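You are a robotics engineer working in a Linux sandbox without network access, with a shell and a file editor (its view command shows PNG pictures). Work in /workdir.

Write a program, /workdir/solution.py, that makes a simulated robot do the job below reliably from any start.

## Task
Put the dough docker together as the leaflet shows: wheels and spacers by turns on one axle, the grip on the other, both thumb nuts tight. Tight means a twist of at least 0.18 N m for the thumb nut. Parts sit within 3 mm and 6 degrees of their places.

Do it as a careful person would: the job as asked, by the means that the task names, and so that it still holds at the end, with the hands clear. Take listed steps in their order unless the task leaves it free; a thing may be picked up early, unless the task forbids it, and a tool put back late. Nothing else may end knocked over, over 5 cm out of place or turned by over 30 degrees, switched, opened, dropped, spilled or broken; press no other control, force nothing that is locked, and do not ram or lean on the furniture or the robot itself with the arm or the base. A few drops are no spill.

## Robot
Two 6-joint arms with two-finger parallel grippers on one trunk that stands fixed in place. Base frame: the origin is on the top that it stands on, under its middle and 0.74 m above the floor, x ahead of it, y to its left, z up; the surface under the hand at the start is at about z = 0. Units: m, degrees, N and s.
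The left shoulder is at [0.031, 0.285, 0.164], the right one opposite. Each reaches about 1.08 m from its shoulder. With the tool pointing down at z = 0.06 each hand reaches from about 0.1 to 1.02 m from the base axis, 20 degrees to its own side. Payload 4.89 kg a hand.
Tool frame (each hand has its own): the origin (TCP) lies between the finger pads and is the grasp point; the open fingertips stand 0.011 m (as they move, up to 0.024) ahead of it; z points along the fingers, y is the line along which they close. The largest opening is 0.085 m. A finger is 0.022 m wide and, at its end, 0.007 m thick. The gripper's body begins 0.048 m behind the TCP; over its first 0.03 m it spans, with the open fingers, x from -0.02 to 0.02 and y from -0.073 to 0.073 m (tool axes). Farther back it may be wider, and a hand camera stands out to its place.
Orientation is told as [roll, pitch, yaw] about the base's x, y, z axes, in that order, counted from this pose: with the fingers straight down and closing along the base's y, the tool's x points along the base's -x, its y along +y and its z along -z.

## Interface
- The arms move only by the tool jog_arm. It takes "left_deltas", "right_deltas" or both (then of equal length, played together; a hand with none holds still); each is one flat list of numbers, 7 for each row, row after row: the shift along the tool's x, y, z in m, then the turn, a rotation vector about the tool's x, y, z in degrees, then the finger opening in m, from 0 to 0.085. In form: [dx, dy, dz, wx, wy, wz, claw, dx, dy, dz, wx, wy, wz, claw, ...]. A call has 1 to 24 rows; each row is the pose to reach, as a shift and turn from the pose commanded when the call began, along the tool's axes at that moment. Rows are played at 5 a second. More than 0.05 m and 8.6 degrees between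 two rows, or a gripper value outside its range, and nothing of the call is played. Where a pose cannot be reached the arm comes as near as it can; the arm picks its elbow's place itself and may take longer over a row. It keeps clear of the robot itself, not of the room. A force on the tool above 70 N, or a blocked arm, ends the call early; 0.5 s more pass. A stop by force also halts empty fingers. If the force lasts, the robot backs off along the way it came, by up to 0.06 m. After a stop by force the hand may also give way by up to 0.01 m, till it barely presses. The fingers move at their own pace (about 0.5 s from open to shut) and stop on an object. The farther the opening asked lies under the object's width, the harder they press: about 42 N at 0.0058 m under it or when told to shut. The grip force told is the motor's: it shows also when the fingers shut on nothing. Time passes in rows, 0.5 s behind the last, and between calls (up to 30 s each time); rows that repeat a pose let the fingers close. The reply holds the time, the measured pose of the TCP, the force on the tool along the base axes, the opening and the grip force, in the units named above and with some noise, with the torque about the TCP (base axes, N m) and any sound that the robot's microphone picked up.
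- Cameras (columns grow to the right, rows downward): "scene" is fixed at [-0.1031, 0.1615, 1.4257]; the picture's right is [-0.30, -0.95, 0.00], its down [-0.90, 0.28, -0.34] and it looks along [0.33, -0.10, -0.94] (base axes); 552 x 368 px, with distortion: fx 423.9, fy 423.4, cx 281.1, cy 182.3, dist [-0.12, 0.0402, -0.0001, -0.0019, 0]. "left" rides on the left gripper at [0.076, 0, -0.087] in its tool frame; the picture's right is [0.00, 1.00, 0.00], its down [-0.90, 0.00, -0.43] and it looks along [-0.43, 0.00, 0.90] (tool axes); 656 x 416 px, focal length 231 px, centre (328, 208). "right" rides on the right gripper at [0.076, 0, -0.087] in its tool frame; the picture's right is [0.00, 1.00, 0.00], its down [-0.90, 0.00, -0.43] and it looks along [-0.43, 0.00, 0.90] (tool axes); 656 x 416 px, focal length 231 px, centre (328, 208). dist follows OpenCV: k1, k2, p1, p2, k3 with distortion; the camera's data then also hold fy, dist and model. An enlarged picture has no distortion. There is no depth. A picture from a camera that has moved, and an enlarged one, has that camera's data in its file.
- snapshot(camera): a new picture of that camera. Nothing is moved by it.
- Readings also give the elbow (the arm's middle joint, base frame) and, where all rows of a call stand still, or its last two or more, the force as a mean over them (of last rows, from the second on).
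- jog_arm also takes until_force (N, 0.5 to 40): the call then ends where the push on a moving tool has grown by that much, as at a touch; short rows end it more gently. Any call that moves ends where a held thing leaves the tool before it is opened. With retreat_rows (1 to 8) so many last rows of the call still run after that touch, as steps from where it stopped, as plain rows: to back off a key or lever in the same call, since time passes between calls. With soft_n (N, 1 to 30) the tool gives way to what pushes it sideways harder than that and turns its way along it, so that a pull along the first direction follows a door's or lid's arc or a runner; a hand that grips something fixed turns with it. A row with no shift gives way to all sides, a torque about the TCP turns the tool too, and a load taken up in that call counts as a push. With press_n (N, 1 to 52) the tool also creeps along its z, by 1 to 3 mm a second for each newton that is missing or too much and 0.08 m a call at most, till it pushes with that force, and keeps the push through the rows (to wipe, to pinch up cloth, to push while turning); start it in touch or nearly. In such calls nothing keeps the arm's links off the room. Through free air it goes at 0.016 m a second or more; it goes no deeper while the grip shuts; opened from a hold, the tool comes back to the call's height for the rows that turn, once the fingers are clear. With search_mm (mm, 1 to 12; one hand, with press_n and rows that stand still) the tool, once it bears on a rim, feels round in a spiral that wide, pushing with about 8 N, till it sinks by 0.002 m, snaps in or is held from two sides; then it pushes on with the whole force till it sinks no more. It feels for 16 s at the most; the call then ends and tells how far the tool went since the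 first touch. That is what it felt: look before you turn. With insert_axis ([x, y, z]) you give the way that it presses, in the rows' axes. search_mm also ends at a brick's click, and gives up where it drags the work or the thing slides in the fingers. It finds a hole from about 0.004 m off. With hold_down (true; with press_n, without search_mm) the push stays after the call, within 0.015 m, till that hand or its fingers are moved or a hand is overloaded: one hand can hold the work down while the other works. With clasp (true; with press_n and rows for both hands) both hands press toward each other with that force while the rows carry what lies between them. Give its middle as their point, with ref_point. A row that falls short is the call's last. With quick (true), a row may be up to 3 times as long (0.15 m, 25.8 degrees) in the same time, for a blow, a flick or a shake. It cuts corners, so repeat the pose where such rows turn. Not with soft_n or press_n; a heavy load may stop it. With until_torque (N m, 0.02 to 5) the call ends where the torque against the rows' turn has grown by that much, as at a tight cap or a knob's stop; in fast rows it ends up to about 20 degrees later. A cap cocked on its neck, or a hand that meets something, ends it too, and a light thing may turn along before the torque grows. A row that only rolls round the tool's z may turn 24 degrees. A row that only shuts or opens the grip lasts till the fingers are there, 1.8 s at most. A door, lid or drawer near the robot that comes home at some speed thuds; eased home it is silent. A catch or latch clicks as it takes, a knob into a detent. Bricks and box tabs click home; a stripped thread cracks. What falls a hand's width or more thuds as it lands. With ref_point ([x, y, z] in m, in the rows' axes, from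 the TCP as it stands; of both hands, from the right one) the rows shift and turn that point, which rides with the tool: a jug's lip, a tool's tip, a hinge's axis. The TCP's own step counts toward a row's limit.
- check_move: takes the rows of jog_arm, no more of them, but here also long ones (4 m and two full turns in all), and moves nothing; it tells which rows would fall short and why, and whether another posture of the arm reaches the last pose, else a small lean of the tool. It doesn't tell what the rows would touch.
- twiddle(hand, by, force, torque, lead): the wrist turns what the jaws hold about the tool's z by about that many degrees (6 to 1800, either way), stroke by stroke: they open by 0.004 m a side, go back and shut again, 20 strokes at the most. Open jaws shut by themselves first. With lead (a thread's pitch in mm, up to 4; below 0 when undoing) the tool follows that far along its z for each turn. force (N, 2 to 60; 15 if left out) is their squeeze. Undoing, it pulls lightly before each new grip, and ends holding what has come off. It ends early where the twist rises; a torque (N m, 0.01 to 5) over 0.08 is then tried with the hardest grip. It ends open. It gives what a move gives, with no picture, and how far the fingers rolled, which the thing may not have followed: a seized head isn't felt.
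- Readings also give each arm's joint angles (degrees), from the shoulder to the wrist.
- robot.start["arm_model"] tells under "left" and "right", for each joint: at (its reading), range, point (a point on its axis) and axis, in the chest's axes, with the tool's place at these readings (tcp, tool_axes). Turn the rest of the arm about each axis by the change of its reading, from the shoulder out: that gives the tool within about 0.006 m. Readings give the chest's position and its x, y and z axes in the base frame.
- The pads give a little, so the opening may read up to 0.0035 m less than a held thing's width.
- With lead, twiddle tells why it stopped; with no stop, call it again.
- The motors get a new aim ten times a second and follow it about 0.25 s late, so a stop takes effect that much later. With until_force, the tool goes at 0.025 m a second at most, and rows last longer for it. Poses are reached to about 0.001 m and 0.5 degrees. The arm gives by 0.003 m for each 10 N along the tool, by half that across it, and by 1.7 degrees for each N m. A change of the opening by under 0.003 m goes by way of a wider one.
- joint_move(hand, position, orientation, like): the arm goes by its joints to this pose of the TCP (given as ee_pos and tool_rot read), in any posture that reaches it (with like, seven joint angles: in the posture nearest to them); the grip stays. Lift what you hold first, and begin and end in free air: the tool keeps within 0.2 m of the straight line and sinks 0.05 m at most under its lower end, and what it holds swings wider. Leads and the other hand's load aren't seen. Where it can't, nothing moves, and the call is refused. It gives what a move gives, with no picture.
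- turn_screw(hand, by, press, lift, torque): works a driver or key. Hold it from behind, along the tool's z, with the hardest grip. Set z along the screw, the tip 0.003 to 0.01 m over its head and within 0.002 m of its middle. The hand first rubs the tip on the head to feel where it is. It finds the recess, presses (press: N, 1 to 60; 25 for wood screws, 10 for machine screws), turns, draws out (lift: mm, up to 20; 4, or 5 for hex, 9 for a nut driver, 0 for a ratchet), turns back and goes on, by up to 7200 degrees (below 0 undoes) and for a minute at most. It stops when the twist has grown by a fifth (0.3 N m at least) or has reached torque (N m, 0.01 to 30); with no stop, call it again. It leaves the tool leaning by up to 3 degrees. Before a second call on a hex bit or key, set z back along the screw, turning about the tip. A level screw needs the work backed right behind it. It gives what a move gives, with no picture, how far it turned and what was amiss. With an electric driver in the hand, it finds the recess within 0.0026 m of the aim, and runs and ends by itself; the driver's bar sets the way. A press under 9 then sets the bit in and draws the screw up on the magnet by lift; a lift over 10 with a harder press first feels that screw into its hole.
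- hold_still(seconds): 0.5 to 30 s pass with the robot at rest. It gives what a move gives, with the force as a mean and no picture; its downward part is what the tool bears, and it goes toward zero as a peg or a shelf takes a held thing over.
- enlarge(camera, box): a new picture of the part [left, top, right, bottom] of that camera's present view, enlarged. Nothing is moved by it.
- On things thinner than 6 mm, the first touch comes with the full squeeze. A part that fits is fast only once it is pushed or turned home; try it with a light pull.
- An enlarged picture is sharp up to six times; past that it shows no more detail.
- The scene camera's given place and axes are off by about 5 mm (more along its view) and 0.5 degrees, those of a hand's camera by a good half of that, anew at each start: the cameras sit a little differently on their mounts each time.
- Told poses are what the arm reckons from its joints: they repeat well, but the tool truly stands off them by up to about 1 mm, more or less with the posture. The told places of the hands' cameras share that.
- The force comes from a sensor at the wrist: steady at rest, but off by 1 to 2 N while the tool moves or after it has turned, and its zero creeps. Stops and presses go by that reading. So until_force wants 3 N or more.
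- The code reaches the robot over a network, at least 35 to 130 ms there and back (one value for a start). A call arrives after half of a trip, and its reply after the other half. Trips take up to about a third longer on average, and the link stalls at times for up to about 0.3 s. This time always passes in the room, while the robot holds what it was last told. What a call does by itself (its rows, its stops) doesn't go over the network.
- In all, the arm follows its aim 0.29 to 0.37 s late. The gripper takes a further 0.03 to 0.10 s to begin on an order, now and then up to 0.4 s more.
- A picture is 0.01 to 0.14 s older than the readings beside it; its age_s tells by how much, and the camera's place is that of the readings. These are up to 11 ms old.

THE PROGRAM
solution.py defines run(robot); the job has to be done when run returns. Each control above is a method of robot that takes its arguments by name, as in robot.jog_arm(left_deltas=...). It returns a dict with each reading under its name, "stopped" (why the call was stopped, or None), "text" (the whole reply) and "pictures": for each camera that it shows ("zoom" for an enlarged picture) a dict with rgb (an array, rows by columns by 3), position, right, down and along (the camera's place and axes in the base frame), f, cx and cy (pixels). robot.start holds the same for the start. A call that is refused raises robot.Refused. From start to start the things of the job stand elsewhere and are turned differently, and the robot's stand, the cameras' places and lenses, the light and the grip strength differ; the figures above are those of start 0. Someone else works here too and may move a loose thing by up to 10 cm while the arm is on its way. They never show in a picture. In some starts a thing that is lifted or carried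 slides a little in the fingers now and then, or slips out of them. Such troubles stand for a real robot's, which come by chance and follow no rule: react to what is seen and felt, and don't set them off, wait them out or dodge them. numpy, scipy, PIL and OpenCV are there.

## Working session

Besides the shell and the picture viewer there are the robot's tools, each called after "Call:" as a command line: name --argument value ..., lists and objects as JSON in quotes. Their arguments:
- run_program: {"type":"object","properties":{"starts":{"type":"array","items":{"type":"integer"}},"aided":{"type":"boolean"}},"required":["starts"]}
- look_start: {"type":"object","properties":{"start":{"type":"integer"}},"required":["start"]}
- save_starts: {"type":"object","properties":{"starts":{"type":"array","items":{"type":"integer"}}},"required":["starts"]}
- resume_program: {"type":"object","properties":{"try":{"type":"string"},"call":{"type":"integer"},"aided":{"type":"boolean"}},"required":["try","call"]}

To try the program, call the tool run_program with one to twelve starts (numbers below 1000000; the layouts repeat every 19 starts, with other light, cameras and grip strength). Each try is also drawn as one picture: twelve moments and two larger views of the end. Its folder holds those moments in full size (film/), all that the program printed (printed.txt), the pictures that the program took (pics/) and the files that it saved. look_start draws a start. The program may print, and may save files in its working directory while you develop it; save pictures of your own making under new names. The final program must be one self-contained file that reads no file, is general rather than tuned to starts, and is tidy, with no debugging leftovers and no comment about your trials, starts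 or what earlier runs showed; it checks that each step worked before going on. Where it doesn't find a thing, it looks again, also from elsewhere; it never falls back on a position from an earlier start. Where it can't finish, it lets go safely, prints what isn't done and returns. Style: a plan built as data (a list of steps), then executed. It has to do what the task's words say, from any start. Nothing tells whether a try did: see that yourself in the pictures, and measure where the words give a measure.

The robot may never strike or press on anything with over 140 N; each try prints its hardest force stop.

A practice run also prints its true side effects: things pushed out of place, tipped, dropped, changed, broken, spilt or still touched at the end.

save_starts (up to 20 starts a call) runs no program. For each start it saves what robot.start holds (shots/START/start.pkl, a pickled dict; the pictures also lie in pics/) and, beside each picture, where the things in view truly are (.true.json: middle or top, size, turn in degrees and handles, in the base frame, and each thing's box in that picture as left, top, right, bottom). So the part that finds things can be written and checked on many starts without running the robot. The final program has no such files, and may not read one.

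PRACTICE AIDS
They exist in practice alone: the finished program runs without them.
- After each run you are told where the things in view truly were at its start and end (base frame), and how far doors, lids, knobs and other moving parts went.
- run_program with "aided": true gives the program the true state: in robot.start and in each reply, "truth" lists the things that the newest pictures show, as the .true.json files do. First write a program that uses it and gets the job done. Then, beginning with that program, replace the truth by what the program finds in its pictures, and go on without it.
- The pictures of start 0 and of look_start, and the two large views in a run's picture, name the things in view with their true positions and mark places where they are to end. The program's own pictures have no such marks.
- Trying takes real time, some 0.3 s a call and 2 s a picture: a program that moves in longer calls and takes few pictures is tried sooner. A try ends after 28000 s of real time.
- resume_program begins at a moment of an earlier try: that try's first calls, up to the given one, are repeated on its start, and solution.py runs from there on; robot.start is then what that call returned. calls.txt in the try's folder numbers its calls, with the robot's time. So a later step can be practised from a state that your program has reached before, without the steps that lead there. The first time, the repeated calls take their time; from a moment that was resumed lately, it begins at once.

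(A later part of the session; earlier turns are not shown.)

```bash
cd /workdir && cat src/h_plan.py src/i_scene.py
```

```text
# ---------------------------------------------------------------- choosing poses and ways that are clear

FINGER_MARGIN, HAND_MARGIN, ARM_MARGIN, SELF_MARGIN = 0.0012, 0.005, 0.015, 0.02
AMPLE = 0.012  # more room than this is no better
APPROACH = 0.045
HOVER = STUD_TOP + 0.012  # the height of a part's underside before it is lowered
THREADED = SHOULDER - 0.012  # a part lowered to here can only slide on down its axle

# Poses of the left hand as x, y, z, yaw and lean; the right hand mirrors them.
SURVEY = [(0.40, 0.22, 0.30, 0, 0), (0.38, 0.20, 0.24, 55, 0), (0.38, 0.20, 0.24, -55, 0),
          (0.34, 0.14, 0.23, 0, -15), (0.28, 0.15, 0.27, 0, 22), (0.36, 0.32, 0.25, 0, 22)]
FURTHER = [(0.42, 0.48, 0.25, 0, 0), (0.30, 0.52, 0.25, 50, 0), (0.24, 0.24, 0.22, 30, 10), (0.22, 0.10, 0.22, -40, 10),
           (0.30, 0.04, 0.24, -90, 0), (0.40, 0.06, 0.26, -130, 0)]
PARKS = [(0.35, 0.47, 0.28, 0, 0), (0.44, 0.46, 0.30, 0, 0), (0.48, 0.42, 0.34, 0, 0), (0.40, 0.34, 0.36, 0, 0)]
WAYPOINTS = [(*place, yaw, 0) for place in ((0.3, 0.1, 0.25), (0.34, 0.26, 0.25), (0.4, 0.15, 0.32)) for yaw in (-120, 0, 100)]


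def pose_of(hand, x, y, z, yaw, lean):
    return Pose(np.array([x, y * SIDE[hand], z]), tool_down(yaw * SIDE[hand], lean))


@dataclass
class Hold:
    """How a part is taken."""
    height: float  # of the fingers on its axis
    depths: tuple  # how far their tips may pass that point
    opening: float  # on the way there
    rise: float = 12 * MM  # straight up, till it is free


HOLDS = {WHEEL: Hold(0, (6 * MM, 5 * MM, 4 * MM, 3 * MM), 72 * MM),
         SPACER: Hold(0, (8 * MM, 6 * MM, 4.5 * MM, 3 * MM), 35 * MM),
         GRIP: Hold(36 * MM, (10 * MM, 8 * MM, 6 * MM), 44 * MM, rise=32 * MM),
         NUT: Hold(3 * MM, (6 * MM, 4.5 * MM, 3 * MM), 40 * MM),
         PLATE: Hold(0, (5.5 * MM, 3.5 * MM, 1.2 * MM), 54 * MM)}


def load_balls(held):
    """Balls in the tool's axes that fill a held part."""
    shape = held.shape
    if shape is PLATE:
        rows = [(x, y, 0, 0.004) for x in np.linspace(-0.064, 0.064, 9) for y in (-0.016, 0.016)]
    elif shape is GRIP:
        rows = [(0, 0, z, 0.0147) for z in np.linspace(-0.038, 0.038, 5)]
    else:
        rows = [(*((shape.width - shape.height) / 2 * way), shape.height / 2) for way in SPIKES]
    return placed(held.pose, np.array(rows))


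class Space:
    """The room that one arm has among solids, with the other arm at rest."""

    def __init__(self, hand, solids, other_joints):
        self.hand, self.solids, self.other = hand, solids, whole_arm(OTHER[hand], other_joints)

    def finger_room(self, pose, openings):
        balls = placed(pose, np.vstack([finger_balls(opening) for opening in openings]))
        return gap_to_solids(balls, self.solids) - FINGER_MARGIN

    def room(self, poses, opening, held=None):
        """The least clearance beyond the margins at any of the poses; below 0 if one is blocked or out of reach."""
        riding = [hand_balls(opening) + [0, 0, 0, HAND_MARGIN], finger_balls(opening) + [0, 0, 0, FINGER_MARGIN]]
        riding = np.vstack(riding + ([load_balls(held)] if held else []))
        moving, least = [], 1.0
        for pose in poses:
            q = joints_for(self.hand, pose)
            if q is None:
                return -1.0
            (near, far), hand = arm_balls(self.hand, q), placed(pose, riding)
            moving += [near[3:], far + [0, 0, 0, ARM_MARGIN], hand]
            least = min(least, gap_to_balls(np.vstack([far[-5:], hand]), near) - HAND_MARGIN,
                        gap_to_balls(np.vstack([near, far, hand]), self.other) - SELF_MARGIN)
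        return min(least, gap_to_solids(np.vstack(moving), self.solids))

    def way(self, start, goal, opening, held=None):
        """Rows from one pose to another, direct if there is room, else by way of other poses; None if there is no way."""
        ends = [(end.p, self.room([end], opening, held) - MM) for end in (start, goal)]

        def clear(pose):
            wanted = [room + 0.2 * max(np.linalg.norm(pose.p - place) - 0.03, 0) for place, room in ends]
            return self.room([pose], opening, held) >= min(0.7 * AMPLE, *wanted)

        stops = [goal, *retreats(start), *retreats(goal), *(pose_of(self.hand, *spot) for spot in WAYPOINTS)]
        stops = dict(enumerate(stop for stop in stops if joints_for(self.hand, stop) is not None and clear(stop)))
        queue = [(0, 0, 0, start, [])] if ends[1][1] > -2 * MM else []
        queue += [(hop(self.hand, start, stop) + hop(self.hand, stop, goal), k, 0, start, []) for k, stop in stops.items() if queue and k]
        heapq.heapify(queue)
        while queue:
            cost, k, _, last, path = heapq.heappop(queue)
            leg = k in stops and along_joints(self.hand, last, stops[k])
            if leg and all(clear(a.toward(b, share)) for a, b in zip([last] + leg, leg) for share in (1, 0.33, 0.67)):
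                if k == 0:
                    return path + leg
                here = stops.pop(k)
                for n, stop in stops.items():
                    extra = hop(self.hand, here, stop) + hop(self.hand, stop, goal) - hop(self.hand, here, goal)
                    heapq.heappush(queue, (cost + extra + 0.3, n, k, here, path + leg + leg[-1:]))
        return None


def retreats(pose):
    """Poses above and behind a pose of the tool."""
    behind = backed_off(pose, 0.05)
    return [behind] + [Pose(at_height(p, z), pose.R) for p in (pose.p, behind.p) for z in (0.12, 0.18, 0.26) if z > p[2] + 0.02]


def hop(hand, start, end):
    return effort(hand, joints_for(hand, start, 10), end)


def effort(hand, joints, pose):
    """About how many seconds it takes to get to a pose, or None if it is out of reach."""
    q = joints_for(hand, pose)
    if q is None:
        return None
    start = forward(hand, joints)
    return max(np.linalg.norm(pose.p - start.p) / 0.2, np.abs(q - joints).max() / 40, start.gap(pose)[1] / 40)


def cramp(room):
    """The cost of having little room."""
    return 6 * (1 - min(room, AMPLE) / AMPLE) ** 2


def cheapest(options, surcharge):
    """Yield options (cost, choice) by their whole cost; surcharge gives an extra cost and a result, or None."""
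    waiting = []
    for cost, choice in sorted((option for option in options if option[0] is not None), key=lambda option: option[0]) + [(np.inf, None)]:
        while waiting and waiting[0][0] <= cost:
            yield heapq.heappop(waiting)[::2]
        priced = surcharge(choice) if choice else None
        if priced:
            heapq.heappush(waiting, (cost + priced[0], id(choice), priced[1]))


def backed_off(tool, distance):
    return tool.shifted(-distance * tool.R[:, 2])


def underside(tool, held):
    """The height of the lowest point of the fingers and of what they hold."""
    return min([tool.p[2] - 0.017] + ([(placed(tool, load_balls(held)) @ [0, 0, 1, -1]).min()] if held else []))


def lookouts(space, joints, target, points, opening, held=None, unlike=()):
    """Poses above all parts from which the camera sees the points round a target, and not from the sides in unlike."""
    options = []
    for yaw, lean, distance in itertools.product(range(-180, 180, 15), (0, -25, 25, 50), (0.085, 0.13, 0.18, 0.23)):
        for x, y in ((0.076, 0), (0.076, 0.05), (0.076, -0.05), (0.0, 0), (0.13, 0)):
            R = tool_down(yaw, lean)
            pose = Pose(target - R @ [x, y, distance], R)
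            sight = pose.out(CAMERA_MOUNT.p) - target
            if underside(pose, held) > STUD_TOP + 0.005 and all(angle(sight, side) > 24 for side in unlike):
                seconds = effort(space.hand, joints, pose)
                options.append((seconds and seconds + 22 * distance + angle(sight, UP) / 12 + abs(lean) / 25, pose))

    def surcharge(pose):
        room = space.room([pose], opening, held)
        if room < AMPLE:
            return None
        camera = pose @ CAMERA_MOUNT
        local = camera.into(points)
        screens = finger_boxes(pose, opening) + space.solids + (Thing(held.shape, pose @ held.pose).solids() if held else [])
        lost = hidden(points, camera.p, screens) | np.any(np.abs(local[:, :2]) > local[:, 2:] * [1.3, 0.85], axis=1)
        return 12 * lost.mean(), pose

    return (pose for _, pose in cheapest(options, surcharge))


@dataclass
class Grasp:
    tool: Pose
    opening: float  # of the fingers on their way there
    held: Thing  # the part in the tool's axes
    lift: list  # the shifts of the tool that take it away


def finger_places(space, tool, shape, slide):
    """Places near a pose of the tool where the fingers have room round a part: cost, pose and opening, the best first."""
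    hold = HOLDS[shape]
    places = [(500 * (hold.depths[0] - depth) + 150 * abs(aside) + 200 * (hold.opening - opening), depth, aside, opening)
              for depth in hold.depths for aside in {0, slide, -slide} for opening in (hold.opening, shape.width + 8 * MM)]
    for cost, depth, aside, opening in sorted(places):
        pose = Pose(tool.out([aside, 0, depth - fingertip(shape.width)]), tool.R)
        if space.finger_room(pose, (shape.width, opening)) >= 0:
            yield cost, pose, opening


def lifts(space, tool, shape):
    """Clear ways out with a part: straight up at first, then up, back or away from the arm's foot."""
    outward = unit(at_height(tool.p - ARM_BASE[space.hand], 0))
    for way in (UP, -tool.R[:, 2], unit(outward + UP), unit(outward + 0.3 * UP)):
        lift = [HOLDS[shape].rise * UP + distance * way for distance in (0, 0.015, 0.04, 0.07)]
        if space.room([tool.shifted(shift) for shift in lift], shape.width) >= 0:
            yield lift


def grasps(space, joints, thing, bonus):
    """Ways to take a part, the cheapest first; bonus prices a grasp for what follows, or rules it out."""
    shape, options = thing.shape, []
    for part, lean in itertools.product(ways_up(thing), range(-90, 91, 15)):
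        by_one_spike = shape is WHEEL and abs(lean) > 15  # a leaning pad is too short for two
        spins = (0, 180) if shape is PLATE else np.arange(0, 360, shape.period or 15) + (0 if by_one_spike else 15)
        for spin in spins:
            tool = part @ Pose(HOLDS[shape].height * UP, tool_down(spin, lean))
            seconds = effort(space.hand, joints, tool) if angle(tool.R[:, 2], -UP) < 62 else None
            slide = 6 * MM if by_one_spike or shape in (SPACER, NUT) else 0
            options.append((seconds and 0.4 * seconds + abs(lean) / 7 + (lean < 0), (part, tool, slide)))

    def surcharge(choice):
        part, tool, slide = choice
        if space.room([backed_off(tool, 0.03)], shape.width) < -0.01:
            return None
        for cost, pose, opening in itertools.islice(finger_places(space, tool, shape, slide), 2):
            own = gap_to_solids(placed(pose, hand_balls(shape.width)), thing.solids())
            if min(own, space.room([backed_off(pose, back) for back in np.linspace(0, APPROACH, 5)], opening)) >= 0:
                grasp = Grasp(pose, opening, Thing(shape, pose.inverse() @ part), next(lifts(space, pose, shape), None))
                extra = grasp.lift and bonus(grasp)
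                if extra is not None:
                    return cost + extra + cramp(2 * space.room([backed_off(pose, 0.006).shifted(0.006 * UP)], opening)), grasp
        return None

    return cheapest(options, surcharge)


def ways_up(thing):
    """The poses of a part with z at an end that may go on top; a round part gets its y level."""
    pose = thing.pose
    if not thing.shape.period and angle(thing.axis, UP) % 180 > 1:
        level = unit(np.cross(UP, thing.axis))
        pose = Pose(pose.p, np.column_stack([np.cross(level, thing.axis), level, thing.axis]))
    if thing.shape is NUT:
        return [pose]
    return [end for end in (pose, pose @ Pose(np.zeros(3), turn([1, 0, 0], 180))) if end.R[2, 2] > -0.3]


def tool_for(held, place, bottom):
    """The pose of the tool that has the held part upright over a place, its underside at a height."""
    return Pose(at_height(place.p, bottom + held.shape.height / 2), place.R) @ held.pose.inverse()


def settings(space, joints, held, place, seat):
    """Ways to lower a held part on its place: the cost, the place turned to suit, and how low its underside can be taken."""
    shape = held.shape
    turned = [Pose(place.p, turn(UP, spin) @ place.R) for spin in ((0,) if shape is PLATE else range(0, 360, 15))]
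    options = [(effort(space.hand, joints, tool_for(held, place, HOVER)), place) for place in turned]
    opening = shape.width + 0.01

    def surcharge(place):
        lowest = HOVER
        for bottom in np.linspace(STUD_TOP, seat, 2 + int((STUD_TOP - seat) / 0.005)):
            tool = tool_for(held, place, bottom)
            if space.room([tool, backed_off(tool, APPROACH / 2), backed_off(tool, APPROACH)], opening) < 0:
                break
            lowest = bottom
        room = space.room([tool_for(held, place, HOVER)], shape.width)
        if lowest > max(seat + MM, THREADED) or room < 0:
            return None
        return cramp(room) + 30 * (lowest - seat), (place, lowest)

    return cheapest(options, surcharge)


def longest_roll(space, point):
    """The first and the last yaw of the longest clear turn of the upright tool at a point, in the sense that tightens."""
    best, run = [], []
    for yaw in range(360, -360, -8):
        pose = Pose(point, tool_down(yaw))
        run = run + [yaw] if space.room([pose, backed_off(pose, APPROACH)], HOLDS[NUT].opening) >= 0 else []
        best = max(best, run, key=len)
    return (best[0], best[-1]) if best else (0, 0)


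@dataclass
class Teamwork:
    """One hand turns a nut between two yaws, while the other holds a part on the other axle from the side."""
    hand: str
    first_yaw: float
    last_yaw: float
    hold: Pose


def teamworks(spaces, joints, point, post, shape):
    """Ways to turn a nut with the tool at a point while the frame is held at a part on a post, the cheapest first."""
    options = []
    for hand, yaw, lean, height in itertools.product(HANDS, range(0, 360, 10), (-75, -60, -45, 45, 60, 75), (0.042, 0.071, 0.1)):
        hold = backed_off(Pose(at_height(post, height), tool_down(yaw, lean)), fingertip(shape.width) - 10 * MM)
        seconds = effort(OTHER[hand], joints[OTHER[hand]], hold)
        askew = angle(at_height(hold.R[:, 2], 0), at_height(point - post, 0))
        options.append((seconds and 0.3 * seconds + (askew / 45) ** 2 + 20 * height + (lean < 0), (hand, hold)))

    def surcharge(choice):
        hand, hold = choice
        space = spaces[OTHER[hand]]
        room = space.room([backed_off(hold, back) for back in np.linspace(0, APPROACH, 4)], HOLDS[shape].opening)
        if room < 0 or space.finger_room(hold, [shape.width + 5 * MM]) < 0:
            return None
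        first_yaw, last_yaw = longest_roll(Space(hand, spaces[hand].solids, joints_for(OTHER[hand], hold)), point)
        sweep = first_yaw - last_yaw
        return (cramp(3 * room) + 2000 / sweep - 2000 / 360, Teamwork(hand, first_yaw, last_yaw, hold)) if sweep >= 64 else None

    return (team for _, team in cheapest(options, surcharge))


def free_spots(solids, radius):
    """Points on flat, free ground where both hands get to, the nearest to the middle first."""
    patch = np.vstack([np.zeros(3), *(share * radius * np.array(SPIKES) for share in (0.5, 1))])
    spots = []
    for spot in sorted(grid(0.02, 0.12, 0.2, 0) + [0.3, 0, 0], key=lambda spot: np.hypot(spot[0] - 0.3, spot[1])):
        for ground in (0, BOARD_TOP):
            gaps = np.min([solid.distance(at_height(spot, ground + 0.004) + patch) for solid in solids], axis=0)
            if np.all(np.abs(gaps - 0.004) < MM) and gap_to_solids(np.array([[*spot[:2], 0.12, 0.08]]), solids) > 0:
                spots.append(at_height(spot, ground))
    return spots


def layings(space, joints, grasp, spots):
    """Poses of the tool that lay the held part down on one of the spots, as nearly upright as may be."""
    shape, options = grasp.held.shape, []
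    for spot, yaw, pivot in itertools.product(spots, range(0, 360, 30), range(-120, 121, 30)):
        R = turn(UP, yaw) @ grasp.tool.R @ turn([0, 1, 0], pivot)
        tilt = angle(R @ grasp.held.axis, UP)
        rest = shape.height / 2 * abs(np.cos(np.radians(tilt))) + shape.width / 2 * np.sin(np.radians(tilt))
        tool = Pose(spot + (rest + 2 * MM) * UP - R @ grasp.held.pose.p, R)
        if angle(R[:, 2], -UP) < 62 and (pivot == 0 or shape is not PLATE):
            seconds = effort(space.hand, joints, tool)
            options.append((seconds and 0.4 * seconds + (tilt if shape is NUT else min(tilt, 180 - tilt)) / 10, tool))

    def surcharge(tool):
        poses = [tool, backed_off(tool, APPROACH), tool.shifted(0.05 * UP)]
        return (0, tool) if space.room(poses, shape.width + 0.01) >= 0 else None

    return cheapest(options, surcharge)


# ---------------------------------------------------------------- what is known of the table

PLACES = {**AXLES, "axles": np.zeros(3)}
RAILS = np.array([-15 * MM, 85 * MM, 0])  # where the side plate lies on its board
SURE, LIKELY, GONE = 0.45, 0.3, 0.15  # matches
ENOUGH = 70  # a picture with fewer samples of a large thing's edges tells nothing sure


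class Lost(Setback):
    """A thing is not where it was last seen."""


@dataclass(frozen=True)
class Step:
    action: str
    part: Shape
    axle: str
    seat: float  # the height of the part's underside after the step

    def __str__(self):
        return f"{self.action.replace('_', ' ')}: {self.part.name}, {self.axle}, {self.seat / MM:.0f} mm up"

    def seated(self, excess=0.0, spin=0.0):
        """The part at its place, or so far above it, in the frame's axes."""
        return Thing(self.part, upright(PLACES[self.axle] + (self.seat + excess + self.part.height / 2) * UP, spin))


def assembled(parts):
    """The frame with parts on it as one shape. A wheel may turn, so its spikes only count as hiding things."""
    if not parts:
        return FRAME
    rims, tubes, solids = list(FRAME.rims), list(FRAME.tubes), list(FRAME.solids)
    for part in parts:
        spiked = part.shape is WHEEL
        rims += [edge + np.outer([1, 0, 0, 0], part.pose.p) for edge in part.shape.rims[:-1 if spiked else None]]
        tubes += [] if spiked else [bar + np.r_[part.pose.p, np.zeros(5)] for bar in part.shape.tubes]
        solids += part.solids()
    return replace(FRAME, name="docker", rims=rims, tubes=tubes, solids=solids)


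def surroundings(thing, margin=0.008):
    """Points all round a thing."""
    return thing.pose.p + (thing.shape.size + margin) * np.vstack([SPIKES, UP, -UP])


class Scene:
    """Where the things were last seen."""

    def __init__(self, backdrop_solids):
        self.furniture = CAMERA_POST + backdrop_solids
        self.boards, self.loose = [], []
        self.docker = None
        self.fitted = {}  # for each step begun, its part on the frame, in the frame's axes

    def solids(self, *but):
        things = [thing for thing in (*self.boards, self.docker, *self.loose) if thing and thing not in but]
        return [TABLE, *self.furniture, *(solid for thing in things for solid in thing.solids())]

    def place(self, step):
        return self.docker.pose @ upright(PLACES[step.axle])

    def note(self, step, part):
        """Note how a step's part sits on the frame; None if it does not."""
        self.fitted = {key: value for key, value in {**self.fitted, step: part}.items() if value}
        self.docker.shape = assembled(self.fitted.values())

    def excess(self, step):
        """How far a step's part is above its seat."""
        return self.fitted[step].pose.p[2] - step.seated().pose.p[2]

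    def take_stock(self, views, wanted):
        """Find the docker and the wanted numbers of loose parts anew; returns whether all were surely found."""
        chart, solids = Chart(views, self.furniture), list(self.furniture)
        docker = assembled(self.fitted.values())
        found, sure = {}, True
        for shape, count in {BOARD: 2, docker: 1, **wanted}.items():
            matches = chart.find(shape, count, solids) if count else []
            found[shape] = [thing for thing, _ in matches]
            sure &= sum(score > SURE for _, score in matches) == count
            solids += [solid for thing in found[shape] if shape is not BOARD for solid in thing.solids()]
        rails = [board.pose.out(RAILS) for board in self.boards if board.shape is PEG_BOARD] + [plate.pose.p for plate in found[PLATE]]
        self.boards = with_rails(found[BOARD], rails[0]) if rails and found[BOARD] else found[BOARD]
        self.docker = next(iter(found[docker]), None)
        self.loose = [part for shape in wanted for part in found[shape]]
        return sure

    def track(self, views, covers=(), ends=(0,)):
        """Measure the docker's pose anew; returns whether the newest picture shows enough of it for that."""
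        solids = self.solids(self.docker) + list(covers)
        if len(views[-1].outline(self.docker, solids)[0]) < ENOUGH:
            return False
        found, _ = locate(self.docker, views, solids, 0.006, ends)
        if match(found, views[-1:], solids) < LIKELY:
            raise Lost("the frame is not where it was")
        self.docker.pose = found.pose
        return True

    def check_tall(self, view):
        """Make sure that the things that a hand could run into still stand where they did, as far as they are in sight."""
        for thing in [self.docker] + [part for part in self.loose if part.shape is GRIP]:
            solids = self.solids(thing)
            if len(view.outline(thing, solids)[0]) >= ENOUGH and match(settle(thing, [view], solids), [view], solids) < GONE:
                raise Lost(f"the {thing.shape.name} has been moved")


def with_rails(boards, place):
    """The boards, with the rails and the peg on the one where the rails come nearest to a place."""
    board, pose = min(((board, board.pose @ upright([0, 0, 0], end)) for board in boards for end in (0, 180)),
                      key=lambda option: np.linalg.norm(option[1].out(RAILS) - place))
    return [Thing(PEG_BOARD, pose) if other is board else other for other in boards]
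```

```bash
cd /workdir && cat src/f_find.py src/c_shapes.py
```

```text
# ---------------------------------------------------------------- where exactly a thing is

LOOSE = (0.01, 0.01, 0.01, 15, 15, 15)
LEVEL = (0.01, 0.01, 0.01, 0.2, 0.2, 15)
ON_TABLE = (0.01, 0.01, 0.001, 0.15, 0.15, 15)
ON_AXLE = (0.0003, 0.0003, 0.005, 1, 1, 15)
IN_HAND = (0.003, 0.0003, 0.001, 1, 4, 2)


def tilted(tilts, spacing):
    """Rotations that lean z by each of the tilts, to sides about so many degrees apart on the sphere."""
    return [turn(heading(side), tilt) for tilt in tilts
            for side in np.linspace(0, 360, max(1, round(360 * np.sin(np.radians(tilt)) / spacing)), endpoint=False)]


def attitudes(thing, ends):
    """The rotations in which a thing like this may lie; a long, flat one may be turned by any of the ends."""
    shape = thing.shape
    if shape is WHEEL:
        return [R @ turn(UP, spin) for R in tilted((0, 15, 30), 14) for spin in range(0, 30, 6)]
    if shape is SPACER:
        return tilted(range(0, 91, 18), 20)
    if shape is NUT:
        return tilted(range(0, 181, 20), 22) + [turn(UP, spin) for spin in (10, 20)]
    if shape is GRIP:
        lying = [turn(UP, spin) @ thing.pose.R for spin in range(-12, 13, 3)]
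        return [np.eye(3)] + [R @ turn(np.cross(UP, R.T @ UP), tilt) for R in lying for tilt in (-7, 0, 7)]
    return [turn(UP, end + spin) @ thing.pose.R for end in ends for spin in np.arange(-6, 6.1, 1.5)]


def settle(thing, views, solids):
    """Refine a thing's pose; what is all but level is taken to be level."""
    if thing.shape.stands:
        return refine(Thing(thing.shape, upright(at_height(thing.pose.p, 0), bearing(thing.pose.R[:, 0]))), views, solids, ON_TABLE)
    thing = refine(thing, views, solids, LOOSE)
    for end in (UP, -UP):
        if angle(thing.axis, end) < 12:
            level = refine(Thing(thing.shape, Pose(thing.pose.p, swing(thing.axis, end) @ thing.pose.R)), views, solids, LEVEL)
            if match(level, views, solids) > match(thing, views, solids) - 0.07:
                return level
    return thing


def locate(thing, views, solids, span=0.009, ends=(0, 180)):
    """Search the pictures round a thing's supposed place, in all attitudes; returns it and how well it matches."""
    guesses = [thing] + [Thing(thing.shape, Pose(thing.pose.p, R)) for R in attitudes(thing, ends)]
    step = max(span / 6, MM)
    shifts = grid(step, span, span, 0 if thing.shape.stands else span)
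    best = [settle(guess, views, solids) for guess in shortlist(guesses, shifts, views, solids, step / 2, 5)]
    return best_match([settle(thing, views, solids)] + best, views, solids)


def best_match(things, views, solids):
    return max(((thing, match(thing, views, solids)) for thing in things), key=lambda entry: entry[1])


def locate_in_hand(held, view):
    """A held part as it now lies in the tool's axes, and how well that matches; it may have slid or swung between the pads."""
    views = [view.at_hand()]
    expected, score = best_match([refine(held, views, [], IN_HAND)], views, [])
    guesses = [Thing(held.shape, Pose(np.zeros(3), turn([0, 1, 0], tilt)) @ held.pose) for tilt in range(-32, 33, 4)]
    slid = [refine(found, views, [], IN_HAND) for guess in guesses[::2] for found in shortlist([guess], grid(1.5 * MM, 0.012, 0, 0.012), views, [], MM, 1)]
    other, other_score = best_match(slid, views, [])
    return (other, other_score) if other_score > score + 0.08 else (expected, score)


def locate_on_axle(part, views, solids):
    """A part at its place on an axle or anywhere above it, and how well that matches."""
    spins = range(0, 30, 3) if part.shape.period == 30 else (0,)
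    guesses = [Thing(part.shape, Pose(part.pose.p, turn(UP, spin) @ part.pose.R)) for spin in spins]
    rises = np.arange(-2 * MM, STUD_TOP - part.pose.p[2] + part.shape.height / 2, MM)[:, None] * UP
    found = shortlist(guesses, rises, views, solids, MM / 2, 3) + shortlist(guesses, rises[:5], views, solids, MM / 2, 2)
    return best_match([refine(guess, views, solids, ON_AXLE) for guess in found], views, solids)


# ---------------------------------------------------------------- what lies where on the table

CELL = 0.002
CHART = np.stack(np.meshgrid(CELL * np.arange(-10, 310), CELL * np.arange(-290, 310), indexing="ij"), axis=-1)


def chart_at(z):
    return np.dstack([CHART, np.full(CHART.shape[:2], z)])


def clear_pixels(view, solids):
    """Per pixel, whether the table is in sight there."""
    rows, columns = view.rgb.shape[:2]
    pixels = np.stack(np.meshgrid(np.arange(1.5, columns, 4), np.arange(1.5, rows, 4)), axis=-1)
    rays = view.rays(pixels.reshape(-1, 2))
    ground = view.camera.p + rays * (view.camera.p[2] / np.maximum(-rays[:, 2:], 0.3))
    clear = (rays[:, 2] < -0.45) & ~hidden(ground, view.camera.p, [*view.screens, *solids])
    return cv2.resize(cv2.erode(clear.reshape(pixels.shape[:2]).astype(np.float32), np.ones((3, 3))), (columns, rows))


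def peaks(score, least, count):
    """The cells of the highest separate peaks of a map."""
    cells = np.argwhere((score == ndimage.maximum_filter(score, 11)) & (score > least))
    return sorted(map(tuple, cells), key=lambda cell: -score[cell])[:count]


def disc(radius):
    return (np.hypot(*np.ogrid[-25:26, -25:26]) * CELL <= radius).astype(np.float32)


class Chart:
    """The table from above, put together from several views."""

    def __init__(self, views, solids):
        self.views = views
        self.clear = [clear_pixels(view, solids) for view in views]
        self.redness, self.yellowness, self.brightness = np.moveaxis(self.tints(), -1, 0)
        self.spectra = {}

    def layers(self, z):
        """For each view, where a level plane lies in its picture, and how much the view counts there."""
        points = chart_at(z)
        for view, clear in zip(self.views, self.clear):
            pixels, sight = view.project(points), unit(view.camera.p - points)
            yield view, pixels, (lookup(clear, pixels) > 0.99) * sight[..., 2] ** 3

    def tints(self):
        """Redness, yellowness and brightness, each against the bare table's."""
        stack = []
        for view, pixels, weight in self.layers(0.018):
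            red, green, blue = np.moveaxis(np.log(lookup(view.rgb, pixels) + 8.0), -1, 0)
            tint = np.dstack([red - green, green - blue, green]).astype(np.float32)
            seen = tint[weight > 0.25]
            if len(seen) > 2000:
                tint -= np.median(seen[seen[:, 1] >= np.median(seen[:, 1])], axis=0)
                stack.append(np.where(weight[..., None] > 0.25, tint, np.inf))
        stack = np.sort(stack, axis=0)
        count = np.isfinite(stack).sum(axis=0, keepdims=True)
        middle = sum(np.take_along_axis(stack, np.maximum(count - k, 0) // 2 % len(stack), axis=0)[0] for k in (0, 1)) / 2
        return np.where(np.isfinite(middle), middle, 0)

    def spectrum(self, z):
        """The Fourier transform of the edges that the views agree on at a height."""
        if z not in self.spectra:
            total, weights = 0, 0.7
            for view, pixels, weight in self.layers(z):
                dy, dx = slopes(lookup(view.shades, pixels), 0.9)
                weight = weight * cv2.erode((weight > 0).astype(np.uint8), np.ones((5, 5)))
                total, weights = total + edge_field(dx, dy, 2 * view.floor) * weight[..., None], weights + weight
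            self.spectra[z] = fft.fft2((total @ [1, 1j] / weights).astype(np.complex64))
        return self.spectra[z]

    def blobs(self, shape, mask, inner, outer, count):
        """Small things, where a mask fills a disc and leaves a ring round it empty."""
        ring = disc(outer + 0.008) - disc(outer)
        score = cv2.filter2D(mask.astype(np.float32), -1, disc(inner) / disc(inner).sum() - ring / ring.sum())
        return [Thing(shape, upright([*CHART[cell], 0.013])) for cell in peaks(cv2.GaussianBlur(score, (0, 0), 1.5), 0.2, count)]

    def outlines(self, shape, attitudes, heights, rise, count):
        """Things whose outline shows from above, in the given attitudes, with that outline so far over their origin."""
        best, choice = np.zeros(CHART.shape[:2]), np.zeros((*CHART.shape[:2], 2), int)
        for k, R in enumerate(attitudes):
            places, tangents = Thing(shape, Pose(np.zeros(3), R)).edges(100 * UP)
            level = np.abs(places[:, 2] - rise) < 0.003
            stamp = np.zeros(CHART.shape[:2], np.complex64)
            np.add.at(stamp, tuple(np.round(places[level, :2] / CELL).astype(int).T), -doubled(unit(tangents[level, :2])) @ [1, 1j])
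            stamp = np.conj(fft.fft2(stamp)) / level.sum()
            for z in heights:
                score = fft.ifft2(self.spectrum(z) * stamp).real
                choice[score > best], best = (k, heights.index(z)), np.maximum(score, best)
        return [Thing(shape, Pose(np.r_[CHART[cell], heights[choice[cell][1]] - rise], attitudes[choice[cell][0]]))
                for cell in peaks(best, 0.12, count)]

    def candidates(self, shape, count):
        """Where things of a shape may be."""
        spins = [turn(UP, spin) for spin in range(0, 180, 3)]
        plain = (self.redness < -0.08) & (self.yellowness < -0.14)
        if shape is WHEEL:
            return self.blobs(shape, plain & (self.brightness > -0.3), 0.02, 0.033, count)
        if shape is SPACER:
            return self.blobs(shape, (self.redness > 0.33) & (self.yellowness < 0.12), 0.009, 0.018, count)
        if shape is NUT:
            return self.blobs(shape, (self.redness < -0.06) & (self.brightness < -0.25), 0.011, 0.019, count)
        if shape is GRIP:
            return (self.outlines(shape, [np.eye(3)], (0.103, 0.115), shape.height / 2, count)
                    + self.outlines(shape, [R @ turn([0, 1, 0], 90) for R in spins], (0.016, 0.028), 0, count))
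        if shape is PLATE:
            return self.outlines(shape, spins, (0.005, 0.016, 0.028), shape.height / 2, count)
        if shape is BOARD:
            return self.outlines(shape, spins, (BOARD_TOP,), BOARD_TOP, count)
        on_top = self.outlines(PLATE, spins, (SHOULDER + PLATE.height,), PLATE.height / 2, count) if shape is not FRAME else []
        return [Thing(shape, Pose(at_height(found.pose.p, 0), found.pose.R))
                for found in self.outlines(FRAME, spins, (0.005,), BASE_TOP, count) + on_top]

    def best_views(self, thing, solids):
        """The views that show a thing best."""
        def worth(view):
            return len(view.outline(thing, solids)[0]) * unit(view.camera.p - thing.pose.p)[2] / view.grain(thing.pose.p)
        return sorted(self.views, key=worth)[-4:]

    def find(self, shape, count, solids):
        """Up to so many things of a shape, the surest first, that lie clear of the solids and of each other."""
        def free(thing):
            return shape.stands or gap_to_solids(np.r_[thing.pose.p, 0.002][None], solids) > 0

        found = [locate(guess, self.best_views(guess, solids), solids, 0.012) for guess in self.candidates(shape, count + 2) if free(guess)]
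        kept = []
        for thing, score in sorted(found, key=lambda entry: -entry[1]):
            if score > 0.3 and free(thing) and all(np.linalg.norm((thing.pose.p - other.pose.p)[:2]) > 0.9 * shape.size for other, _ in kept):
                kept.append((thing, score))
        return kept[:count]


def backdrop(points):
    """The leaflet and the wall behind it as solids, from the slanted plane on which most of the high points lie."""
    points = points[(points[:, 2] > 0.02) & (points[:, 0] > 0.25)]
    best = points[:0]
    for corners in np.random.default_rng(0).choice(points, (400, 3)) if len(points) else []:
        normal = unit(np.cross(*(corners[1:] - corners[0])))
        near = points[np.abs((points - corners[0]) @ normal) < 0.004]
        if 0.2 < abs(normal[2]) < 0.85 and len(near) > len(best):
            best = near
    if len(best) < 20:
        raise Setback("the leaflet was not seen")
    middle = best.mean(axis=0)
    normal = np.linalg.svd(best - middle, full_matrices=False)[2][2]
    normal *= np.sign(normal[2])
    sideways = unit(np.cross(normal, UP))
    upward = np.cross(sideways, normal)
    face = Pose(middle - middle[2] / upward[2] * upward, np.column_stack([upward, sideways, normal]))
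    low, high = np.percentile(face.into(best), [1, 99], axis=0) + [[-0.03], [0.03]]
    length = max(high[0], 0.33)
    return [Box(face, (0, low[1], -0.15), (length, high[1], 0)),
            Box(upright(at_height(face.out([length, 0, 0]), 0), bearing(upward)), (0.04, -2, 0), (1, 2, 2))]


# ---------------------------------------------------------------- the things and their edges

def rim(corners, z, facing=1, hole=False, count=48):
    """Samples of a closed, level edge: place, tangent and the normals of the two faces that meet there."""
    corners = np.vstack([corners, corners[:1]])
    run = np.r_[0, np.cumsum(np.linalg.norm(np.diff(corners, axis=0), axis=1))]
    stations = (np.arange(count) + 0.5) / count * run[-1]
    places = np.column_stack([np.interp(stations, run, corners[:, 0]), np.interp(stations, run, corners[:, 1]), np.full(count, z)])
    tangents = np.column_stack([unit(np.diff(corners, axis=0))[np.searchsorted(run, stations) - 1], np.zeros(count)])
    face = np.tile(facing * UP, (count, 1))
    return np.stack([places, tangents, face, face if hole else np.cross(tangents, UP)], axis=1)


def arc(radius, x=0.0, y=0.0, start=0, end=360, sides=72):
    return np.array([radius * heading(a)[:2] + [x, y] for a in np.linspace(start, end, sides + 1)[:sides + (end - start < 360)]])


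def straight(start, end, count):
    """Samples of a straight edge that faces the hand's camera."""
    return np.array([[place, unit(np.subtract(end, start)), -UP, -UP] for place in np.linspace(start, end, count)])


def both_ends(corners, z, **options):
    return [rim(corners, facing * z, facing, **options) for facing in (1, -1)]


def tube(start, end, radius, end_radius=None, count=6):
    """Samples of a round bar or cone: place on its axis, direction, radius and taper."""
    start, end = np.array(start, float), np.array(end, float)
    growth = 0.0 if end_radius is None else end_radius - radius
    share = (np.arange(count)[:, None] + 0.5) / count
    return np.column_stack([start + share * (end - start), np.tile(unit(end - start), (count, 1)), radius + share * growth,
                            np.full(count, growth / np.linalg.norm(end - start))])


@dataclass(eq=False)
class Shape:
    name: str
    size: float  # radius of a ball round it
    height: float
    rims: list
    tubes: list
    solids: list
    fringe: list = field(default_factory=list)  # solids that are in the way of others, but hide none of its own edges
    width: float = 0.0  # between the fingers
    period: float = 0.0  # the turn about its axis after which it looks the same; 0 if it is round
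    stands: bool = False  # flat on the table, with its origin there


@dataclass(eq=False)
class Thing:
    shape: Shape
    pose: Pose

    @property
    def axis(self):
        return self.pose.R[:, 2]

    def solids(self):
        return [replace(solid, pose=self.pose @ solid.pose) for solid in self.shape.solids + self.shape.fringe]

    def edges(self, eye):
        """Places and tangents of the edges that show from a point."""
        eye = self.pose.into(eye)
        rims = np.vstack(self.shape.rims)
        rims = rims[np.einsum("nij,nj->ni", rims[:, 2:], unit(eye - rims[:, 0])).max(axis=1) > 0.08]
        places, tangents = [rims[:, 0]], [rims[:, 1]]
        if self.shape.tubes:
            tubes = np.vstack(self.shape.tubes)
            tubes = tubes[np.linalg.norm(np.cross(unit(eye - tubes[:, :3]), tubes[:, 3:6]), axis=1) > 0.25]
            centre, along, radius, taper = np.split(tubes, [3, 6, 7], axis=1)
            across = np.cross(along, eye - centre)
            sine = radius / np.linalg.norm(across, axis=1, keepdims=True)
            for side in (-1, 1):
                normal = sine * np.cross(unit(across), along) + side * np.sqrt(np.abs(1 - sine ** 2)) * unit(across)
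                places.append(centre + radius * normal)
                tangents.append(along + taper * normal)
        places, tangents = np.vstack(places), np.vstack(tangents)
        shown = ~hidden(places, eye, self.shape.solids)
        return self.pose.out(places[shown]), tangents[shown] @ self.pose.R.T


def hidden(points, eye, solids):
    """Which of the points lie behind one of the solids."""
    behind = np.zeros(len(points), bool)
    if len(points):
        points = points + 0.002 * unit(eye - points)
        middle = points.mean(axis=0)
        spread, sight = np.linalg.norm(points - middle, axis=1).max(), eye - middle
        for solid in solids:
            centre, radius = solid.ball
            nearest = middle + np.clip((centre - middle) @ sight / (sight @ sight), 0, 1) * sight - centre
            if nearest @ nearest < (radius + spread) ** 2:
                behind |= solid.hides(points, eye)
    return behind


def bore(half):
    """The rims of the chamfered hole in a part that slides on an axle."""
    return both_ends(arc(6.85 * MM), half, hole=True, count=16) + both_ends(arc(5.3 * MM), half - 1.5 * MM, hole=True, count=24)


def side_outline(half):
    """The outline of the frame's base and of the side plate: square at the wheels, round at the grip."""
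    corners = [arc(half - 10 * MM, -58 * MM, y * MM, start, start + 90, 6) for y, start in ((10, 90), (-10, 180))]
    return np.vstack([arc(half, AXLE_X, 0, -90, 90, 12), *corners])


AXLE_X, BASE_TOP, SHOULDER, STUD_TOP, BOARD_TOP = 48 * MM, 5 * MM, 109 * MM, 125 * MM, 12 * MM
AXLES = {"wheel axle": np.array([-AXLE_X, 0, 0]), "grip axle": np.array([AXLE_X, 0, 0])}
BOARD_OUTLINE = np.vstack([arc(15 * MM, x * 85 * MM, y * 110 * MM, 90 * k, 90 * k + 90, 6)
                           for k, (x, y) in enumerate([(1, 1), (-1, 1), (-1, -1), (1, -1)])])
SPIKES = [heading(30 * k) for k in range(12)]

WHEEL = Shape(
    "wheel", 30 * MM, 16 * MM, width=57 * MM, period=30,
    rims=both_ends(arc(18.95 * MM), 7.4 * MM) + bore(8 * MM) + [np.array([[29.6 * MM * way, np.cross(UP, way), UP, -UP] for way in SPIKES])],
    tubes=[tube(20 * MM * way, 28 * MM * way, 3.3 * MM, 1.95 * MM, 3) for way in SPIKES],
    solids=[Cylinder(ORIGIN, 19 * MM, -8 * MM, 8 * MM)], fringe=[Cylinder(ORIGIN, 29.5 * MM, -2.5 * MM, 2.5 * MM)])
SPACER = Shape(
    "spacer", 13 * MM, 13 * MM, width=21.4 * MM,
    rims=both_ends(arc(10.8 * MM), 6.3 * MM) + bore(6.5 * MM), tubes=[tube(-6 * MM * UP, 6 * MM * UP, 10.9 * MM)],
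    solids=[Cylinder(ORIGIN, 11 * MM, -6.5 * MM, 6.5 * MM)])
GRIP = Shape(
    "grip", 54 * MM, 103 * MM, width=29 * MM,
    rims=both_ends(arc(14.85 * MM), 51.25 * MM, count=36) + bore(51.5 * MM), tubes=[tube(-50 * MM * UP, 50 * MM * UP, 14.95 * MM, count=24)],
    solids=[Cylinder(ORIGIN, 15 * MM, -51.5 * MM, 51.5 * MM)])
NUT = Shape(
    "nut", 16 * MM, 16 * MM, width=26.4 * MM, period=30,
    rims=[rim(arc(13.25 * MM, sides=12), 7.8 * MM), rim(arc(13.45 * MM, sides=12), -1.3 * MM, -1),
          rim(arc(7.6 * MM), -8 * MM, -1, count=24), *both_ends(arc(3.25 * MM), 8 * MM, hole=True, count=20)],
    tubes=[tube(-0.5 * MM * UP, 7 * MM * UP, 13.3 * MM, count=4)],
    solids=[Cylinder(ORIGIN, 13.6 * MM, -1.5 * MM, 8 * MM), Cylinder(ORIGIN, 7.7 * MM, -8 * MM, 0)])
PLATE = Shape(
    "side plate", 70 * MM, 5 * MM, width=40 * MM, period=360,
    rims=[rim(side_outline(20.1 * MM), 2.4 * MM, count=120)]
    + [rim(arc(3.2 * MM, x), 2.3 * MM, hole=True, count=16) for x in (-AXLE_X, AXLE_X)],
    tubes=[], solids=[Box(ORIGIN, (-68 * MM, -20 * MM, -2.5 * MM), (68 * MM, 20 * MM, 2.5 * MM))])
FRAME = Shape(
    "frame", 70 * MM, STUD_TOP, period=360, stands=True,
    rims=[rim(side_outline(19.7 * MM), 4.8 * MM, count=120)]
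    + [rim(arc(radius, foot[0]), z, count=count) for foot in AXLES.values()
       for radius, z, count in ((5 * MM, SHOULDER - MM, 20), (2 * MM, STUD_TOP, 12))],
    tubes=[tube(foot + low * UP, foot + high * UP, radius, count=count) for foot in AXLES.values()
           for low, high, radius, count in ((BASE_TOP, SHOULDER - MM, 5 * MM, 12), (SHOULDER, STUD_TOP - MM, 3 * MM, 4))],
    solids=[Box(ORIGIN, (-68 * MM, -20 * MM, 0), (68 * MM, 20 * MM, BASE_TOP))]
    + [Cylinder(upright(foot), radius, 0, top) for foot in AXLES.values() for radius, top in ((5 * MM, SHOULDER), (3 * MM, STUD_TOP))])
BOARD = Shape(
    "board", 160 * MM, BOARD_TOP, period=180, stands=True, rims=[rim(BOARD_OUTLINE, BOARD_TOP, count=160)], tubes=[],
    solids=[Box(ORIGIN, (-100 * MM, -125 * MM, 0), (100 * MM, 125 * MM, BOARD_TOP))])
PEG_BOARD = replace(  # the board that has a peg, and two rails for the side plate
    BOARD, period=360, fringe=[Cylinder(upright([55 * MM, 0, 0]), 5.5 * MM, 0, 37 * MM)]
    + [Box(upright([x * MM, 85 * MM, 0]), (-5 * MM, -27 * MM, 0), (5 * MM, 27 * MM, 24 * MM)) for x in (-35, 5)])
OPEN_FINGERS = Shape(
    "fingers", 60 * MM, 0, tubes=[], solids=[],
    rims=[straight(np.multiply(start, [MM, side * MM, MM]), np.multiply(end, [MM, side * MM, MM]), count) for side in (-1, 1)
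          for start, end, count in (((5, 42.6, 10.44), (-6, 42.6, 10.44), 12), ((-10.7, 42.6, 5), (-10.7, 42.6, -25), 16),
                                    ((9.7, 44, 9.0), (9.7, 49, 9.0), 12))])
```

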